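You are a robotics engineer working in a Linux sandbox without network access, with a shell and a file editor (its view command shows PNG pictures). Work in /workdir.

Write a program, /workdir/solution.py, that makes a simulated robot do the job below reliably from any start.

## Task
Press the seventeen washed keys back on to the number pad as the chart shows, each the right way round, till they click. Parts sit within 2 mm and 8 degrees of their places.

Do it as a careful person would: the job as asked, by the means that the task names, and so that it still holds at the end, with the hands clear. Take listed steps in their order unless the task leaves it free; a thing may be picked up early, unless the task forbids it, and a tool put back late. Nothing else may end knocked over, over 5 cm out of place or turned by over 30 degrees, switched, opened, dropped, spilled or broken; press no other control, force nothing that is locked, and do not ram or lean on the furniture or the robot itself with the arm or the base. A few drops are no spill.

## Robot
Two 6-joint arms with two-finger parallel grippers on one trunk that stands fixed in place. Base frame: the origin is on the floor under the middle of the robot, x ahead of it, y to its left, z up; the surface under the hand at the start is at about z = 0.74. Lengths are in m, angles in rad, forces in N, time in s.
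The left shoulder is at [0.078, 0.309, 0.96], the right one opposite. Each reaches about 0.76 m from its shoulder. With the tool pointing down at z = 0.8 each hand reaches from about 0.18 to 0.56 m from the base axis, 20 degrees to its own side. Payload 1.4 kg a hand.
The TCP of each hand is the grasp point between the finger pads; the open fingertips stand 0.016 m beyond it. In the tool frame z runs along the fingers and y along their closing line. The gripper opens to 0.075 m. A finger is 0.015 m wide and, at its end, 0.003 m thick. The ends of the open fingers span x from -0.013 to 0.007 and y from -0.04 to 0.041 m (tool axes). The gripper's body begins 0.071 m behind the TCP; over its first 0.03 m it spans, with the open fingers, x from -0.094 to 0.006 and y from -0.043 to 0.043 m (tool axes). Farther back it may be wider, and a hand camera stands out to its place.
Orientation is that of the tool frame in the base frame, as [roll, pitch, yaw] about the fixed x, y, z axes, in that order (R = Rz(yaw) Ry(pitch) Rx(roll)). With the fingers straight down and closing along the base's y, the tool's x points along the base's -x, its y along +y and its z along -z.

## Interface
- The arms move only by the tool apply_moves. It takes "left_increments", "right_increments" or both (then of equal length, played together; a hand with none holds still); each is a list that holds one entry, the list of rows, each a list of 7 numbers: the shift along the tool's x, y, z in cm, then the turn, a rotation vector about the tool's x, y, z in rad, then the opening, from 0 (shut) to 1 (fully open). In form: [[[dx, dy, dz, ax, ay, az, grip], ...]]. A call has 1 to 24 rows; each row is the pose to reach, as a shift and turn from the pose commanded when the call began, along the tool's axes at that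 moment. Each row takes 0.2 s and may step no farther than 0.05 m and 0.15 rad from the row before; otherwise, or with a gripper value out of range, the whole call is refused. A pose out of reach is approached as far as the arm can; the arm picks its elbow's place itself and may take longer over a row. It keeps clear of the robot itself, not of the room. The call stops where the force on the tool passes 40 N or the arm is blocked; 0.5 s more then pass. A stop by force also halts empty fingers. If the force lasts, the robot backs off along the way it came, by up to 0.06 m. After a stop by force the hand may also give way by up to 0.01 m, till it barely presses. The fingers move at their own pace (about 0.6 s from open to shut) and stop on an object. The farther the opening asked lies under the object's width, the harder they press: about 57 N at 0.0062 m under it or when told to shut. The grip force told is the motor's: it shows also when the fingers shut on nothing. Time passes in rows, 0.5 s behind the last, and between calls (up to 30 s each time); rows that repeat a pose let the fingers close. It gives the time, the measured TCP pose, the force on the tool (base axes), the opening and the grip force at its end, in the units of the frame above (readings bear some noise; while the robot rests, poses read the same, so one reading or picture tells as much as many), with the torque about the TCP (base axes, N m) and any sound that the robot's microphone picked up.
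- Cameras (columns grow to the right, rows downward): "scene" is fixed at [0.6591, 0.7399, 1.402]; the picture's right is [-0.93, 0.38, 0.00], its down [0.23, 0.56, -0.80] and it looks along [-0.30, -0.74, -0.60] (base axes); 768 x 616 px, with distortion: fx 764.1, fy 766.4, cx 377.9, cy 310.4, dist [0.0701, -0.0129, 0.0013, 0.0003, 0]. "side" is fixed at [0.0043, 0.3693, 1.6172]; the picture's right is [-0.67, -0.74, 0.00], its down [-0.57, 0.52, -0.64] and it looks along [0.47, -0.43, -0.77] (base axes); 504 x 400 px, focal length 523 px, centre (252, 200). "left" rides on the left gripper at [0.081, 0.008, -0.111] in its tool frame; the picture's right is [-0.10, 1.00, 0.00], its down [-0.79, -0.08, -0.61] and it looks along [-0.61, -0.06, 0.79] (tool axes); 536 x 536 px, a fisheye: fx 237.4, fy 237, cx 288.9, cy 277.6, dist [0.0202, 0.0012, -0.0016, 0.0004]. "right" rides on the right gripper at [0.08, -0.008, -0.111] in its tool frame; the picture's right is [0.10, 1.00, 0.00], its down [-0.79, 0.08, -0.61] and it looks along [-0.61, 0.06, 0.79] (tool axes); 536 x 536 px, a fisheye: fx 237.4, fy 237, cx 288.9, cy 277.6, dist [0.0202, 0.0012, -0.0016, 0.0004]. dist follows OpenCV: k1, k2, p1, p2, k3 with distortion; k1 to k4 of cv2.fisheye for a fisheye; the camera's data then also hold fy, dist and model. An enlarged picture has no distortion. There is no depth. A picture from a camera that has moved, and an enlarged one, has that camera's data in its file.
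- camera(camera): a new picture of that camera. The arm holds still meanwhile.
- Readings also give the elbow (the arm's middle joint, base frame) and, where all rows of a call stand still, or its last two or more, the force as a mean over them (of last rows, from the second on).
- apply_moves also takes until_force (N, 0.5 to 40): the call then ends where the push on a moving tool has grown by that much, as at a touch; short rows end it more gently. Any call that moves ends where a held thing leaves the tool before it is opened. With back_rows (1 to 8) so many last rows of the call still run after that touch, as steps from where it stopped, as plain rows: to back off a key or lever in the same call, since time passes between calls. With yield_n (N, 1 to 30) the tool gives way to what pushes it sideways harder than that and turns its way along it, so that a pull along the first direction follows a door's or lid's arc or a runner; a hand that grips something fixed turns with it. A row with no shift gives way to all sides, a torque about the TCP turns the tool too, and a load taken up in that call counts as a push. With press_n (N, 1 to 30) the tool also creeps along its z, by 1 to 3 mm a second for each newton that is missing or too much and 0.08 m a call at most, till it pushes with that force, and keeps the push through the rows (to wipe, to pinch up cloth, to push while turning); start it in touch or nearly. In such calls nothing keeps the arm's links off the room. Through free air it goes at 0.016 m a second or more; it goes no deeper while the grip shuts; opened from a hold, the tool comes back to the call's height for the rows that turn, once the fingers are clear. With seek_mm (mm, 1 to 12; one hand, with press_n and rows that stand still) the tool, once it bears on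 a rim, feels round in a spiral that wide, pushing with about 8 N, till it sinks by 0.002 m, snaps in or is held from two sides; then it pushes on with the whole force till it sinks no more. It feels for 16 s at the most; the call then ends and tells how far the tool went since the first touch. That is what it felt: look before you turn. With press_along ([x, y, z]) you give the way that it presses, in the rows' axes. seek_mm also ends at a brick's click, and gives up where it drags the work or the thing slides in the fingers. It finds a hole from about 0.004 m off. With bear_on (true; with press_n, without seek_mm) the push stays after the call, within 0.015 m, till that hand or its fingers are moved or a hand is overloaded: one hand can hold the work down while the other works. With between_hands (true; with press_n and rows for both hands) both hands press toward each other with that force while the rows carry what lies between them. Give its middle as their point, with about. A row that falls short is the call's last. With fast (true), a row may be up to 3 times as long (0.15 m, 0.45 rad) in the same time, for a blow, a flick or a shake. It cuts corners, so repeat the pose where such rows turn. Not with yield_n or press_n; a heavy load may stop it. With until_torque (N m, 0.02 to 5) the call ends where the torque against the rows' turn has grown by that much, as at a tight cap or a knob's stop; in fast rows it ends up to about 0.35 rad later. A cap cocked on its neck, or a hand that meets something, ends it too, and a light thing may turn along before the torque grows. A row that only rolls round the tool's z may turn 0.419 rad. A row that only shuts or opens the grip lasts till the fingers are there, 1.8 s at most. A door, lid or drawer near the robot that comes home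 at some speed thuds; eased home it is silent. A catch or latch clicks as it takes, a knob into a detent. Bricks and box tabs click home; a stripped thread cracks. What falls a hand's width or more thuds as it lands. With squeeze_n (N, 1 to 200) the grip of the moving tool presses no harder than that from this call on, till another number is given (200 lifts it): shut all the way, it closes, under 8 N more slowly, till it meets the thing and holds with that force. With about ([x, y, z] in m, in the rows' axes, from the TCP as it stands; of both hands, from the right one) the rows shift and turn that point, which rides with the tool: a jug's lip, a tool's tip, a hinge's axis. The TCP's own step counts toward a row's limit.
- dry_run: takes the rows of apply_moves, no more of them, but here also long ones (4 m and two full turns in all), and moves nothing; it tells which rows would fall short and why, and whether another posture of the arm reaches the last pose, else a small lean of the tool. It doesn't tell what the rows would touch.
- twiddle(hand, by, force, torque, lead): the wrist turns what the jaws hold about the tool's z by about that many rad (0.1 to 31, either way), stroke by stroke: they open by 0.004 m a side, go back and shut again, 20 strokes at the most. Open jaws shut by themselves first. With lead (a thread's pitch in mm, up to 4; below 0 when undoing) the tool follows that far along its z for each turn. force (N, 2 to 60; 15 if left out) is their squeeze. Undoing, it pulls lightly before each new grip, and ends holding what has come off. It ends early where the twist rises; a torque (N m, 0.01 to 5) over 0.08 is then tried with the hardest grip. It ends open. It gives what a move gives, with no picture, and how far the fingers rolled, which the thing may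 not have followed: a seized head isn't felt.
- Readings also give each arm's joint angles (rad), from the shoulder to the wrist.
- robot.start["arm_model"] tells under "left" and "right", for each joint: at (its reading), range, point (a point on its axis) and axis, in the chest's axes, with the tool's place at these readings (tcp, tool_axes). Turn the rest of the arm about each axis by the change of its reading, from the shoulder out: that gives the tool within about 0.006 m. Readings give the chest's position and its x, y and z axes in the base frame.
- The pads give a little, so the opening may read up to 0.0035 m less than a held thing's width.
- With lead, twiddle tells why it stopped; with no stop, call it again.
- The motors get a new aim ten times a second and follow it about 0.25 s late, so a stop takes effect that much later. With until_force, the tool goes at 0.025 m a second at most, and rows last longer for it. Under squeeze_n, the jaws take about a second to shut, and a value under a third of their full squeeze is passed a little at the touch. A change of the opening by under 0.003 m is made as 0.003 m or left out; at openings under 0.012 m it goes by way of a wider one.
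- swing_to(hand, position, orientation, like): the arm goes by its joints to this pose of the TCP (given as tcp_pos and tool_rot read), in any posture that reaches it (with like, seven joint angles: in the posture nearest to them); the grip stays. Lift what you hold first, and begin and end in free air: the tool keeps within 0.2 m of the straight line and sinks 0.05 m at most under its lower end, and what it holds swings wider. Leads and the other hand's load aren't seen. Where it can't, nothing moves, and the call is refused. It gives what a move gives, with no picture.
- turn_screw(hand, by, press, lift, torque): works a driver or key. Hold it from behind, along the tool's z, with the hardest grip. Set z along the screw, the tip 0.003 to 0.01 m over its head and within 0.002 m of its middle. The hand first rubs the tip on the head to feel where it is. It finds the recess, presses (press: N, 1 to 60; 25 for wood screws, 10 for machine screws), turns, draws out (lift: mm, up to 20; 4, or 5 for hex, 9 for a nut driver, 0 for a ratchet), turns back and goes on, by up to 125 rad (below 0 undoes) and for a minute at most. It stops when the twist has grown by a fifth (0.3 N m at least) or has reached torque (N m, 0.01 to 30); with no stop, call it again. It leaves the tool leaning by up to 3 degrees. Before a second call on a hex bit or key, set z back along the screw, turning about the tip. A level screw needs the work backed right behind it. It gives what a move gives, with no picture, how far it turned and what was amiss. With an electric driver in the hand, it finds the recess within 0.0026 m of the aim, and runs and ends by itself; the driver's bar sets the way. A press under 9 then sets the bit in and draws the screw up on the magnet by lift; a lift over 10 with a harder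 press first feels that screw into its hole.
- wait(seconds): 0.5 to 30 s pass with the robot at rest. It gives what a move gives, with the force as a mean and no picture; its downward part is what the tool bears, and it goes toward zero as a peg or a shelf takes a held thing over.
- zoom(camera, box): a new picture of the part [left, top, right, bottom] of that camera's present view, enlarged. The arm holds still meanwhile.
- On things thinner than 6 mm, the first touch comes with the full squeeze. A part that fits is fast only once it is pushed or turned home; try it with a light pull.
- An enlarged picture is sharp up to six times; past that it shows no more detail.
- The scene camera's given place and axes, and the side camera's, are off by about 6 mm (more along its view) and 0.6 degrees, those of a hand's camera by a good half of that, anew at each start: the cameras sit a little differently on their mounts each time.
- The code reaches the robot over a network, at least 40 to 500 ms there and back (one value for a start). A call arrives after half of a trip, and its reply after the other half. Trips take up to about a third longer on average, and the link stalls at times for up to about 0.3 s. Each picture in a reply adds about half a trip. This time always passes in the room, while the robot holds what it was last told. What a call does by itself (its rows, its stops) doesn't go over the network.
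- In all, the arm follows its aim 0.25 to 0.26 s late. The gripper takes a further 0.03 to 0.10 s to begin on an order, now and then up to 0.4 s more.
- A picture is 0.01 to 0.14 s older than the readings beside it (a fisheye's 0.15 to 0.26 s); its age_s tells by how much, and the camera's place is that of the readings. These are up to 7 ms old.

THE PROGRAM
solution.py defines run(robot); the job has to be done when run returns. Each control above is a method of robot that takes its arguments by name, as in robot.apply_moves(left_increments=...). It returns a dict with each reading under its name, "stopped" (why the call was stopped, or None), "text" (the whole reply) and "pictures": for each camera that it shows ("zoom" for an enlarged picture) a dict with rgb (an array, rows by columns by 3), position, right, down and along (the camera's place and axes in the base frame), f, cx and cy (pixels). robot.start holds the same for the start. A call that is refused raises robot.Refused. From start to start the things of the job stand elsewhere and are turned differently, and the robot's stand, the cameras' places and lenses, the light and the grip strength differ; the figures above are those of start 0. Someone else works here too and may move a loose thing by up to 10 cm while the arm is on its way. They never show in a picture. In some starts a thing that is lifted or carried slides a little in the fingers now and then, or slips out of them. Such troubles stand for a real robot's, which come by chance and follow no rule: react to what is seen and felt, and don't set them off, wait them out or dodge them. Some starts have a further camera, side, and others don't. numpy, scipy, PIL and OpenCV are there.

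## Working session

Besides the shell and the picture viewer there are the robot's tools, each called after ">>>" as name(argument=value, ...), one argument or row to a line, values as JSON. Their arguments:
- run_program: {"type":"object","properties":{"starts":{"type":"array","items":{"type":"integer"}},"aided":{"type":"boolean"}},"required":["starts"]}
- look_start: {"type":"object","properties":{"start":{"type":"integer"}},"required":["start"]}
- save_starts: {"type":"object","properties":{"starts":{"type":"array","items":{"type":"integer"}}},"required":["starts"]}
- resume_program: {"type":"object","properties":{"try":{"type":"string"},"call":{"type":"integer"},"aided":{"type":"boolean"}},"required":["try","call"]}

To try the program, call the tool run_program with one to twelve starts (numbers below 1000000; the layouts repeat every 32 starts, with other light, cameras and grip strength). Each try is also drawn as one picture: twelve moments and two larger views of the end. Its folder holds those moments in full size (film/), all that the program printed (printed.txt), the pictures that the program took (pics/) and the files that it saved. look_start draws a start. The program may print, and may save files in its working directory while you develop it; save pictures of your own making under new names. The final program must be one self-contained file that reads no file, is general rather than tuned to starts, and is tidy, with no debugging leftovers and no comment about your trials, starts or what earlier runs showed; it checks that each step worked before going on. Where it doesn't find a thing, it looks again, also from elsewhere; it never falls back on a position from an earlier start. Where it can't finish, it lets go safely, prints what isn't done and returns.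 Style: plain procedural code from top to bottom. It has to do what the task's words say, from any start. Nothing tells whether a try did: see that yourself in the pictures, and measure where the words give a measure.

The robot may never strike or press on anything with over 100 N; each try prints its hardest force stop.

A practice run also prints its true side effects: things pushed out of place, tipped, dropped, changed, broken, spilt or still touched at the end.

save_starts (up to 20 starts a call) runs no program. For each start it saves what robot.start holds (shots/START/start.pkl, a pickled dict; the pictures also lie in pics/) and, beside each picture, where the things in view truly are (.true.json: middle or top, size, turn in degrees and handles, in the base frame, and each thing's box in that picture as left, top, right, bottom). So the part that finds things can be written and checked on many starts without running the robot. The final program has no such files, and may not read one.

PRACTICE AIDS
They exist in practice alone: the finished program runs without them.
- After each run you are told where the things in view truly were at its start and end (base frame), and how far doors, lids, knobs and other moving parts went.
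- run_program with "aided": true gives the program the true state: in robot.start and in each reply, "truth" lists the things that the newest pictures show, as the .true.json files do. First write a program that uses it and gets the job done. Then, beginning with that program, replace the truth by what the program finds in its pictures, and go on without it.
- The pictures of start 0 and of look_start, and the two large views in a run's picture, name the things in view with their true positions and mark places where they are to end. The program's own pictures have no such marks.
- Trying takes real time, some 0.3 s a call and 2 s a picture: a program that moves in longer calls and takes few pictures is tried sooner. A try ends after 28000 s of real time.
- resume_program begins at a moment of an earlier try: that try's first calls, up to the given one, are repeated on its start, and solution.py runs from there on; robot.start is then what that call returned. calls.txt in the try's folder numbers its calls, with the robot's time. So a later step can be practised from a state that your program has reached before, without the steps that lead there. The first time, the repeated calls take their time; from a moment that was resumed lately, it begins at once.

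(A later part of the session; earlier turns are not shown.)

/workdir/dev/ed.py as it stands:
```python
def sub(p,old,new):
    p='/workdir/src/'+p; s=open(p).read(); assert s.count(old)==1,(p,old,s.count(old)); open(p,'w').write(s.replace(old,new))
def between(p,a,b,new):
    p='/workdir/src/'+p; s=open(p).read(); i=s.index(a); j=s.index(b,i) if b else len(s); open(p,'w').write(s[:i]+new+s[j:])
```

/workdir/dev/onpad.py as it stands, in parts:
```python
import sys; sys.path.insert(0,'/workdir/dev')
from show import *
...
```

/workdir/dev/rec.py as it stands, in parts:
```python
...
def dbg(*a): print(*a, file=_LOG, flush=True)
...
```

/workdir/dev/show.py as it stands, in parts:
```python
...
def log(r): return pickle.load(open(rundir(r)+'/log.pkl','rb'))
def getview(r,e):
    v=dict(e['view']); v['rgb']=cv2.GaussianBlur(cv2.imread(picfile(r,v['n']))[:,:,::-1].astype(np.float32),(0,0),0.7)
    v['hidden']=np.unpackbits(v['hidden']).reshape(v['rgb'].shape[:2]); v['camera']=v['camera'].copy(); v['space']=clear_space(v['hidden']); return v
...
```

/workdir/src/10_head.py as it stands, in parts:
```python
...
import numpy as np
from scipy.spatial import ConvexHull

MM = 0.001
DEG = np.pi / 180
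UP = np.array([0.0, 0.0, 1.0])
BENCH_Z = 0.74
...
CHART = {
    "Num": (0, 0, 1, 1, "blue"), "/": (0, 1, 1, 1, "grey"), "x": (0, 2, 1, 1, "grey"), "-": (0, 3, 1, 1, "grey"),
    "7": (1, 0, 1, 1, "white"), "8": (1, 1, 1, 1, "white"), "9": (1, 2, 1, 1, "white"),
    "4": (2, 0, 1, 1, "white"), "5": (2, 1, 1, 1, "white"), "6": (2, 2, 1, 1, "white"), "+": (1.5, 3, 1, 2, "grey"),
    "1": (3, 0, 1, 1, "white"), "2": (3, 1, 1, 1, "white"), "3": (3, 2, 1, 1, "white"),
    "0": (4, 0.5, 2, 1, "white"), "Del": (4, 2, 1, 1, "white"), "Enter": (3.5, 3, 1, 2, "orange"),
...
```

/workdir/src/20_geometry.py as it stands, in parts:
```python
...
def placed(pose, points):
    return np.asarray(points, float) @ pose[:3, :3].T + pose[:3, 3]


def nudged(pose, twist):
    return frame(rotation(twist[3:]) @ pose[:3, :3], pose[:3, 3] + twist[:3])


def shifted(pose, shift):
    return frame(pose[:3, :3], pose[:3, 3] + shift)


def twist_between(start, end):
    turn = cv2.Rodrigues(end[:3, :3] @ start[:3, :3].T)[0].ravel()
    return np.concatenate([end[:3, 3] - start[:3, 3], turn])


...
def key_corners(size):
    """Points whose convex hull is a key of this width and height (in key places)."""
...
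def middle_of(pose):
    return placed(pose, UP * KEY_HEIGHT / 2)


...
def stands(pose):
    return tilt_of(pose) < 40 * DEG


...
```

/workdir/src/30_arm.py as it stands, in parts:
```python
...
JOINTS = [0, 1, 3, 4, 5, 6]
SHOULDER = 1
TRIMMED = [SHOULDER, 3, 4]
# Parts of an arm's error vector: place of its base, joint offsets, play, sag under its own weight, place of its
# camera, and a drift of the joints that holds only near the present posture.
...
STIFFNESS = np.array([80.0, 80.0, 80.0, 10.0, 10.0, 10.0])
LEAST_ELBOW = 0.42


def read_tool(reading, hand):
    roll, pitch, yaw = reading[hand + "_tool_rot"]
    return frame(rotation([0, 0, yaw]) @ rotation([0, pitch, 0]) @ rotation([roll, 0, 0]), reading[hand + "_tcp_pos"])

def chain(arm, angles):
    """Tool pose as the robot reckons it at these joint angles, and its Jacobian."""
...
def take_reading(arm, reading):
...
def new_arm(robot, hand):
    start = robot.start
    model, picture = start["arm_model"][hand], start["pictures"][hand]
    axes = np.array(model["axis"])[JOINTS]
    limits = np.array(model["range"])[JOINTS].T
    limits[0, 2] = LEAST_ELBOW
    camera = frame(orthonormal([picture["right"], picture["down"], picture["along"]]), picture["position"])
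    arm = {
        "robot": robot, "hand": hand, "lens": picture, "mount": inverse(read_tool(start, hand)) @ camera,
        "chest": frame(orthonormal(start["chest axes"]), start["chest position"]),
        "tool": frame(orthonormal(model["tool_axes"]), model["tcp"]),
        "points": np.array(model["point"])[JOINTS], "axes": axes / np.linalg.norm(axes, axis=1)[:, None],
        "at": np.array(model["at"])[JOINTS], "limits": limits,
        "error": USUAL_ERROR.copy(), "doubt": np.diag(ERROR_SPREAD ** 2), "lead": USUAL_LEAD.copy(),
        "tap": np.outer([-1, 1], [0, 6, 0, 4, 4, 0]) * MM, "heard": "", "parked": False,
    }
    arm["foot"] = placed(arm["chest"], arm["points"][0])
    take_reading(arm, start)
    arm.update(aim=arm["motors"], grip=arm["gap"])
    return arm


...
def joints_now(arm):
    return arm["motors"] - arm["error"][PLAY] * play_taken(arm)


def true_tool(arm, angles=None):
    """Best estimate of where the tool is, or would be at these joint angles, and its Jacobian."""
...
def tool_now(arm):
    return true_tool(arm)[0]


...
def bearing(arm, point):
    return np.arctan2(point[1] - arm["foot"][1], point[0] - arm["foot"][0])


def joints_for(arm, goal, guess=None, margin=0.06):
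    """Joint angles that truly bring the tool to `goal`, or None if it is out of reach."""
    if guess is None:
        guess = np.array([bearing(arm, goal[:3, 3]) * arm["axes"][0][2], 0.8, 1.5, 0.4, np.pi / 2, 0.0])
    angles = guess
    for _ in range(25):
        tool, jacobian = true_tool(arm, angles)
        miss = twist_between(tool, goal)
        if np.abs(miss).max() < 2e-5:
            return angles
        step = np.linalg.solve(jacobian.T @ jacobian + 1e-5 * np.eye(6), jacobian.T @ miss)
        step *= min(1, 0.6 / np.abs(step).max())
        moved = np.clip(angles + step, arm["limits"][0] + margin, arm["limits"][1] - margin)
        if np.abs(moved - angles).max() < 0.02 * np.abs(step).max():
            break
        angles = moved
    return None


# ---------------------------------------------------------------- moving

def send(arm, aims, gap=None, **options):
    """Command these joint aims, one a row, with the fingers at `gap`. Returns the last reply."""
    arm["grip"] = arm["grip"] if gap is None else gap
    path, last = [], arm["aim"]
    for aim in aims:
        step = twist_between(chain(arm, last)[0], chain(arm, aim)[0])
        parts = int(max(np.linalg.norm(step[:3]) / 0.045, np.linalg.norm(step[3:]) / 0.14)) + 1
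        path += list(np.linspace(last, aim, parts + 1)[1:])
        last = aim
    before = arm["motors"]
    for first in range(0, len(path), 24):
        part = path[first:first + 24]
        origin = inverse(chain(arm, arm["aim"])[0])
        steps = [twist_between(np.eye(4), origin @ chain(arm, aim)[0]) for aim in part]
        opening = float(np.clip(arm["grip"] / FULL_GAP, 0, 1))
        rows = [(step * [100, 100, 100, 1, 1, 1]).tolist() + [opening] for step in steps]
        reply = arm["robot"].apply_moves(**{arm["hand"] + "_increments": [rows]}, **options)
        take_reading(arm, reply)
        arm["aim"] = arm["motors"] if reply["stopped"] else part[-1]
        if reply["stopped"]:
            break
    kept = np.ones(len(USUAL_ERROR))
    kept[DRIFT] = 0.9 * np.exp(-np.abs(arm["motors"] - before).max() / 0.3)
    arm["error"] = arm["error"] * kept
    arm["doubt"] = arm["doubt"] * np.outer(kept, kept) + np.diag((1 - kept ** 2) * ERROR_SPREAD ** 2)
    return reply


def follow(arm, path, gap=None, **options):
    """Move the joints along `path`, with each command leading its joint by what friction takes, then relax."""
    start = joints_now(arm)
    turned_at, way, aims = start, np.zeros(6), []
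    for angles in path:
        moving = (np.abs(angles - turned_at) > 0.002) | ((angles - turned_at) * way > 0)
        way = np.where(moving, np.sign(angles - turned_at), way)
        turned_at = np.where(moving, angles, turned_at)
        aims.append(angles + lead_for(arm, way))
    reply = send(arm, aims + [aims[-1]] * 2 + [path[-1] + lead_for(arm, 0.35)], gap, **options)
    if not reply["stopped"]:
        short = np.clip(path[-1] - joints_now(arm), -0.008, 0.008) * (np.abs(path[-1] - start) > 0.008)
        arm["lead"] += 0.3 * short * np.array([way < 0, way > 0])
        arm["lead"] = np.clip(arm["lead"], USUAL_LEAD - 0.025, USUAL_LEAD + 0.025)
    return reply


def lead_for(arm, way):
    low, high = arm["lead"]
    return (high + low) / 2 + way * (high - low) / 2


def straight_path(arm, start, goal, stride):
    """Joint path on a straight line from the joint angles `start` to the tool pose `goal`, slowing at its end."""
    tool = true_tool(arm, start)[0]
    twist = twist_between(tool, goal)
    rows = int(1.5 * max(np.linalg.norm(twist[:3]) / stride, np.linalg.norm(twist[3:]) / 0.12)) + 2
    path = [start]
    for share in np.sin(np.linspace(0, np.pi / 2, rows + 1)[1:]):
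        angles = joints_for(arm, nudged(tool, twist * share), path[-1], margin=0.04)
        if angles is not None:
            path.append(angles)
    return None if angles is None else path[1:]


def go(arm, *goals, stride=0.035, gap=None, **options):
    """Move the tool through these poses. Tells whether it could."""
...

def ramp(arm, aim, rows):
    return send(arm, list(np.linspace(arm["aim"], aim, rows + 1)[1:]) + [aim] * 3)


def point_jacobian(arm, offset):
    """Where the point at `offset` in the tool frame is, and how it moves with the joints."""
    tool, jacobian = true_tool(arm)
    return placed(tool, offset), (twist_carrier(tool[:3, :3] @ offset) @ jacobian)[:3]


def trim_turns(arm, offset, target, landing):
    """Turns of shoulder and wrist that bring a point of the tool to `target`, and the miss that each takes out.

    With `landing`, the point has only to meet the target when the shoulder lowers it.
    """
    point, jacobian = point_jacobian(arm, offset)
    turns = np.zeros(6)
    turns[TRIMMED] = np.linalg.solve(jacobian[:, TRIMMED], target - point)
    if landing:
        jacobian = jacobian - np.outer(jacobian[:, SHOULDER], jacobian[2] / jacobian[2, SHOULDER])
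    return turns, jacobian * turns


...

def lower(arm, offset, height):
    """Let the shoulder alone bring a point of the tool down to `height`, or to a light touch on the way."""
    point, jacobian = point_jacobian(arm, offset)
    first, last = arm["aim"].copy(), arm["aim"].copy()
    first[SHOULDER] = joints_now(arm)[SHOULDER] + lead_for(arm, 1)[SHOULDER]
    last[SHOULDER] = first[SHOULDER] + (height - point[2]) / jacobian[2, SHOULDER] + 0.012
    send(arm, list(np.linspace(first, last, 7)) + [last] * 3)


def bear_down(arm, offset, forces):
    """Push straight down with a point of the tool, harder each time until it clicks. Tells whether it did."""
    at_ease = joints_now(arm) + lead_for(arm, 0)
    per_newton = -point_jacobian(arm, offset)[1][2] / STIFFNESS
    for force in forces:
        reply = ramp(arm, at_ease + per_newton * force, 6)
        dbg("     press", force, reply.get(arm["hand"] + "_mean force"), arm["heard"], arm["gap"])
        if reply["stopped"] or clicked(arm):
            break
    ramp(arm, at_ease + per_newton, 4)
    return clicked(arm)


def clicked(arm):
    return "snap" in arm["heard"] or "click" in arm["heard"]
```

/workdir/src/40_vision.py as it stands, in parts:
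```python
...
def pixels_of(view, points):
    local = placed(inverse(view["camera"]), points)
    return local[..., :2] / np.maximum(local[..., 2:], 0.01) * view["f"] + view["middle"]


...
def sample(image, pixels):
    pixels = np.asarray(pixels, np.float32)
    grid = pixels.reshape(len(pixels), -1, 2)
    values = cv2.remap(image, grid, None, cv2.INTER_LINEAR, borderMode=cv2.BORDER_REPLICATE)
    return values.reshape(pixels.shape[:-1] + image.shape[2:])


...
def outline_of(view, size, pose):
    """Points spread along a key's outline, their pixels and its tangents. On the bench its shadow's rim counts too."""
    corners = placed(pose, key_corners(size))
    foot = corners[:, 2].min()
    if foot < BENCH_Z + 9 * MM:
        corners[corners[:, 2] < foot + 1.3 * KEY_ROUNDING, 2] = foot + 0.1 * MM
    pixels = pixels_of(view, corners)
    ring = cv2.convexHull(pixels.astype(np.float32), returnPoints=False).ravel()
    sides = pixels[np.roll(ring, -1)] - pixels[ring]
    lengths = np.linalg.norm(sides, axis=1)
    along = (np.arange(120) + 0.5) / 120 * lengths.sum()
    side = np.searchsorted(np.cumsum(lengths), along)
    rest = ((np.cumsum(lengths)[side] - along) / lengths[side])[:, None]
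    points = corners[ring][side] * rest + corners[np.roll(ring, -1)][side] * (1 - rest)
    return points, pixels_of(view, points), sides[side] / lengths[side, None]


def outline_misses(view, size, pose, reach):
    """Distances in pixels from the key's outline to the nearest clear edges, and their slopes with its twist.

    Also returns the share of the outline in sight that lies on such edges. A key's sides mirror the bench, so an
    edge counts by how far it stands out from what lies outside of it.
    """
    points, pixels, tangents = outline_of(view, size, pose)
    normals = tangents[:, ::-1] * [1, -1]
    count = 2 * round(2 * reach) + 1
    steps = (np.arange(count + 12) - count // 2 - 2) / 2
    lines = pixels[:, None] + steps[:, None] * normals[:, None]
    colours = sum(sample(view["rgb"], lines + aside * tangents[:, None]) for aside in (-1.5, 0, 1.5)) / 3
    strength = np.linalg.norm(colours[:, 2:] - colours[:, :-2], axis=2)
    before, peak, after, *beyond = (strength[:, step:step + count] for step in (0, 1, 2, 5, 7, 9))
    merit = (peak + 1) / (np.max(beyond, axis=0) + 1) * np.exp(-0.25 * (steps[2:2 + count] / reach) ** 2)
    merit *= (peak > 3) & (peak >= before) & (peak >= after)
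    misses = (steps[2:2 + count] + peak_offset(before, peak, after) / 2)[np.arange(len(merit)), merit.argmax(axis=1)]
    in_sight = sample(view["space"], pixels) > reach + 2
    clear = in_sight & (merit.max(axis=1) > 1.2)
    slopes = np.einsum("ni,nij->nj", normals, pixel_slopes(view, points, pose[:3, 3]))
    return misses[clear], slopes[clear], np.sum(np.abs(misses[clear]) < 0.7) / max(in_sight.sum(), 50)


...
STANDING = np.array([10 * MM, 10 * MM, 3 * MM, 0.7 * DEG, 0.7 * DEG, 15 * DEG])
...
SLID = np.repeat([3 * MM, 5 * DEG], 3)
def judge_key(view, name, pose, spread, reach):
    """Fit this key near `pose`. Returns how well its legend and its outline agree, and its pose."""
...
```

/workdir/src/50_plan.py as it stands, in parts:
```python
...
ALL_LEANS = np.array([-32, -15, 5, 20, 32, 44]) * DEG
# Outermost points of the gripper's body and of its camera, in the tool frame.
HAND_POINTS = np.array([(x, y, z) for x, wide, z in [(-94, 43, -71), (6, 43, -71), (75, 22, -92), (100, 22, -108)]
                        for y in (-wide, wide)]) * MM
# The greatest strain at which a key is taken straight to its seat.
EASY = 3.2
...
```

```bash
cd /workdir && mkdir -p old/v3 && cp src/* old/v3/
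cat > /tmp/e.py <<'E'
import sys; sys.path.insert(0,'/workdir/dev')
from ed import sub, between
sub('10_head.py','from scipy.spatial import ConvexHull\n','from scipy.spatial import ConvexHull\nfrom scipy.spatial.transform import Rotation\n')
between('30_arm.py','def joints_for(','# ---------------------------------------------------------------- moving','''def joints_near(arm, goal, angles, margin=0.04):
    """Joint angles near these that truly bring the tool to `goal`; short of that, its place counts before its turn."""
    low, high = arm["limits"][0] + margin, arm["limits"][1] - margin
    weights = np.repeat([1, 0.05], 3)
    for _ in range(20):
        tool, jacobian = true_tool(arm, angles)
        miss, slopes = twist_between(tool, goal) * weights, jacobian * weights[:, None]
        for _ in range(2):
            step = np.linalg.solve(slopes.T @ slopes + 1e-6 * np.eye(6), slopes.T @ miss)
            slopes = slopes * np.where(step < 0, angles > low, angles < high)
        angles = np.clip(angles + step / max(1, np.abs(step).max() / 0.6), low, high)
        if np.abs(step).max() < 0.002:
            break
    return angles


def joints_for(arm, goal, margin=0.04):
    """Joint angles that truly bring the tool to `goal`, or None if that is out of reach or too near the trunk."""
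    if placed(goal, HAND_POINTS)[:, 0].min() < TRUNK_FRONT or goal[0, 3] < TRUNK_FRONT + 0.045:
        return None
    guess = np.array([bearing(arm, goal[:3, 3]) * arm["axes"][0][2], 0.8, 1.5, 0.4, np.pi / 2, 0.0])
    angles = joints_near(arm, goal, guess, margin)
    return angles if np.abs(twist_between(true_tool(arm, angles)[0], goal)).max() < 2e-4 else None


''')
sub('30_arm.py','LEAST_ELBOW = 0.42\n','''LEAST_ELBOW = 0.42
# Outermost points of the gripper's body and of its camera, in the tool frame, and the least x that they may have.
HAND_POINTS = np.array([(x, y, z) for x, wide, z in [(-94, 43, -71), (6, 43, -71), (75, 22, -92), (100, 22, -108)]
                        for y in (-wide, wide)]) * MM
TRUNK_FRONT = 0.2
''')
between('50_plan.py',"# Outermost points","# The greatest strain",'')
sub('30_arm.py','TRIMMED = [SHOULDER, 3, 4]\n','# The joints that fine corrections may use, the fewest first.\nTRIM_CHOICES = [[SHOULDER], [3], [4], [SHOULDER, 4], [3, 4], [SHOULDER, 3], [SHOULDER, 3, 4]]\n')
sub('30_arm.py','''        arm["aim"] = arm["motors"] if reply["stopped"] else part[-1]
        if reply["stopped"]:
            break
''','''        fell_short = "out of reach" in reply["text"]
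        whole = not (fell_short or reply["stopped"])
        arm["aim"] = part[-1] if whole else arm["motors"]
        if fell_short:
            restate_aim(arm)
        if not whole:
            break
''')
sub('30_arm.py','''ERROR_SPREAD ** 2)
    return reply
''','''ERROR_SPREAD ** 2)
    return whole
''')
sub('30_arm.py','Returns the last reply.','Tells whether all rows ran.')
sub('30_arm.py','def send(arm','''def restate_aim(arm):
    """Command the arm's aim outright. Rows count from the last command, which is unknown after one fell short."""
    tool, posture = chain(arm, arm["aim"])[0], np.zeros(7)
    posture[JOINTS] = arm["aim"]
    turn = Rotation.from_matrix(tool[:3, :3]).as_euler("xyz")
    try:
        take_reading(arm, arm["robot"].swing_to(hand=arm["hand"], position=tool[:3, 3].tolist(),
                                                orientation=turn.tolist(), like=posture.tolist()))
    except arm["robot"].Refused as refusal:
        print("The", arm["hand"], "arm stays where it is:", refusal)


def send(arm''')
sub('30_arm.py','''    reply = send(arm, aims + [aims[-1]] * 2 + [path[-1] + lead_for(arm, 0.35)], gap, **options)
    if not reply["stopped"]:
''','''    whole = send(arm, aims + [aims[-1]] * 2 + [path[-1] + lead_for(arm, 0.35)], gap)
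    if whole:
''')
sub('30_arm.py','def follow(arm, path, gap=None, **options):','def follow(arm, path, gap=None):')
sub('30_arm.py','''USUAL_LEAD + 0.025)
    return reply''','''USUAL_LEAD + 0.025)
    return whole''')
between('30_arm.py','def straight_path(','def ramp(','''def go(arm, *goals, stride=0.035, gap=None):
    """Move the tool through these poses on straight lines, slowing at the end of each. Tells whether it could."""
    path, tool = [joints_now(arm)], tool_now(arm)
    for goal in goals:
        twist = twist_between(tool, goal)
        rows = int(1.5 * max(np.linalg.norm(twist[:3]) / stride, np.linalg.norm(twist[3:]) / 0.12)) + 2
        for share in np.sin(np.linspace(0, np.pi / 2, rows + 1)[1:]):
            path.append(joints_near(arm, nudged(tool, twist * share), path[-1]))
        tool = goal
    return follow(arm, path[1:], gap)


def lift(arm, height):
    return go(arm, shifted(tool_now(arm), UP * height), stride=height / 3)


def set_gap(arm, gap, **options):
    return send(arm, [arm["aim"]] * 2, gap, **options)


''')
between('30_arm.py','def trim_turns(','def lower(','''def trim_turns(slopes, miss):
    """Turns of as few joints as will take out most of this miss."""
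    for joints in TRIM_CHOICES:
        turns = np.zeros(6)
        turns[joints] = np.linalg.lstsq(slopes[:, joints], miss, rcond=None)[0]
        if np.linalg.norm(miss - slopes @ turns) < 0.65:
            break
    return np.clip(turns, -0.02, 0.02)


def trim(arm, offset, target, gauge):
    """Tap the joints along until a point of the tool is at `target`, that is, `gauge @ miss` is shorter than 1.

    Tells whether it got there, and from so near that no new look is needed.
    """
    first_miss = np.linalg.norm(gauge @ (target - point_jacobian(arm, offset)[0]))
    for tap in range(16):
        point, jacobian = point_jacobian(arm, offset)
        miss = gauge @ (target - point)
        if np.linalg.norm(miss) < 1:
            dbg("     trim", tap, "%.2f -> %.2f" % (first_miss, np.linalg.norm(miss)))
            return first_miss < 3
        turns = trim_turns(gauge @ jacobian, miss)
        start, way = joints_now(arm), np.sign(turns)
        braced = start + lead_for(arm, 0.7 * way + 0.35 * (way == 0))
        peak = start + lead_for(arm, way + 0.35 * (way == 0)) + 1.5 * turns + np.where(way < 0, *arm["tap"]) * abs(way)
        if not send(arm, [braced, peak, braced + turns, start + turns + lead_for(arm, 0.35)]):
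            break
        short = np.clip(start + turns - joints_now(arm), -0.004, 0.004)
        arm["tap"] = np.clip(arm["tap"] + 0.35 * short * np.array([way < 0, way > 0]), -0.02, 0.02)
    dbg("     trim FAILED", tap, "%.2f -> %.2f" % (first_miss, np.linalg.norm(miss)))
    return False


def line_up(arm, offset, target, tolerance):
    """Trim a point of the tool to a little over `target`, on the slanting way by which the shoulder will lower it."""
    way = point_jacobian(arm, offset)[1][:, SHOULDER]
    way = way / way[2]
    gauge = np.vstack([(np.eye(3) - np.outer(way, UP))[:2] / tolerance, UP / (5 * MM)])
    return trim(arm, offset, target + 4 * MM * way, gauge)


''')
sub('30_arm.py','''        reply = ramp(arm, at_ease + per_newton * force, 6)
        dbg("     press", force, reply.get(arm["hand"] + "_mean force"), arm["heard"], arm["gap"])
        if reply["stopped"] or clicked(arm):''','''        whole = ramp(arm, at_ease + per_newton * force, 6)
        dbg("     press", force, arm["robot"].last.get(arm["hand"] + "_mean force"), arm["heard"], arm["gap"])
        if clicked(arm) or not whole:''')
E
python /tmp/e.py; grep -n "np.where(way < 0, \*arm" old/v3/30_arm.py
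```

```text
257:        peak = start + lead_for(arm, way + 0.35 * (way == 0)) + 1.5 * turns + np.where(way < 0, *arm["tap"])
```

```bash
cd /workdir && cat dev/evalpick.py; cat > /tmp/e.py <<'E'
import sys; sys.path.insert(0,'/workdir/dev')
from ed import sub, between
between('40_vision.py','''    """Points spread along a key's outline''','    pixels = pixels_of(view, corners)\n    ring','''    """Points spread along a key's outline, their pixels and its tangents."""
    corners = placed(pose, key_corners(size))
''')
sub('40_vision.py','''    in_sight = sample(view["space"], pixels) > reach + 2
''','''    foot = placed(pose, key_corners(size))[:, 2].min()
    shadowed = (points[:, 2] < foot + 0.55 * MM) & (foot < BENCH_Z + 12 * MM)
    in_sight = (sample(view["space"], pixels) > reach + 2) & ~shadowed
''')
sub('40_vision.py','''edge counts by how far it stands out from what lies outside of it.
''','''edge counts by how far it stands out from what lies outside of it. Where the key meets its shadow, none counts.
''')
E
python /tmp/e.py
cat > dev/refit.py <<'E'
import sys; sys.path.insert(0,'/workdir/dev')
from show import *
import show
A=[]
for r in sys.argv[1:]:
    T=[e for e in log(r) if e['tag']=='track']; D=[]
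    for a,b in zip(T,T[1:]):
        if a['spread'][0]==STANDING[0] and b['spread'][0]==SLID[0] and b['quality'][1]>.6 and stands(a['pose']):
            va=getview(r,a); sc,sh,p=judge_key(va,a['name'],a['guess'],a['spread'],a['reach'])
            vb=getview(r,b); q=judge_key(vb,b['name'],b['pose'],SLID,1*MM)[2]
            ray=middle_of(p)-va['camera'][:3,3]; ray/=np.linalg.norm(ray)
            old=(b['pose'][:3,3]-b['guess'][:3,3])@ray
            new=(middle_of(q)-middle_of(b['guess'])-(middle_of(p)-middle_of(a['pose'])))
            D.append((old/MM,new@ray/MM,new[2]/MM,sh,CHART[a['name']][4]=='white',a['view']['n']))
    D=np.array(D); A.append(D); print(r,'old %.2f+-%.2f new %.2f+-%.2f  z %.2f+-%.2f share %.2f'%(D[:,0].mean(),D[:,0].std(),D[:,1].mean(),D[:,1].std(),D[:,2].mean(),D[:,2].std(),D[:,3].min()),[(int(d[5]),round(float(d[1]),1)) for d in D if abs(d[1])>1.3])
A=np.vstack(A)
for w in (0,1): print(w,np.percentile(A[A[:,4]==w,2],[2,10,50,90,98]))
E
time python dev/refit.py 22.{5..16}
```

```text
import sys,time; sys.path.insert(0,'/workdir/dev')
from show import *
for r in sys.argv[1:]:
  T=[t for t in log(r) if t['tag']=='track']
  for a,b in zip(T,T[1:]):
    if a['spread'][0]>.005 and b['spread'][0]==.003:
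        v=getview(r,a); sc,sh,p=judge_key(v,a['name'],a['guess'],STANDING,a['reach'])
        w=getview(r,b); sc2,sh2,p2=judge_key(w,b['name'],b['guess'],SLID,b['reach'])
        print(r,v['n'],'%.2f %.2f %.2f'%(sc,sh,sh2),tw(twist_between(np.eye(4),inverse(p)@v['camera']@inverse(w['camera'])@p2)),tw(twist_between(np.eye(4),inverse(b['pose'])@p2)))
22.5 old -0.21+-1.01 new 0.30+-0.47  z -0.05+-0.28 share 0.69 [(57, 1.6)]
22.6 old -0.37+-0.73 new 0.31+-0.73  z 0.13+-0.20 share 0.65 [(55, -1.8), (73, 1.9), (95, 1.5)]
22.7 old -0.45+-0.75 new 0.27+-0.44  z 0.16+-0.25 share 0.62 []
22.8 old -0.22+-0.94 new 0.57+-0.52  z -0.00+-0.30 share 0.74 [(63, 1.4), (230, 1.5)]
22.9 old -0.45+-1.04 new 0.20+-0.49  z -0.06+-0.23 share 0.72 []
22.10 old -0.40+-1.09 new 0.33+-0.47  z -0.04+-0.27 share 0.75 [(54, 1.5)]
22.11 old -0.92+-1.51 new 0.37+-0.52  z -0.06+-0.32 share 0.58 [(68, 1.8)]
22.12 old -0.39+-1.36 new 0.51+-0.43  z 0.01+-0.27 share 0.80 []
22.13 old -0.63+-1.08 new 0.38+-0.49  z -0.08+-0.23 share 0.60 [(58, 1.4), (178, 1.3), (251, 1.3)]
22.14 old -0.51+-1.44 new 0.32+-0.51  z 0.02+-0.42 share 0.65 [(86, 1.7)]
22.15 old -0.48+-1.30 new 0.40+-0.38  z 0.03+-0.32 share 0.62 []
22.16 old -0.63+-0.91 new 0.41+-0.18  z -0.05+-0.19 share 0.72 []
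0 [-0.7 -0.5 -0.1  0.3  0.6]
1 [-0.4 -0.3  0.   0.4  0.6]
real	0m19.468s
user	0m18.755s
sys	0m0.496s
```

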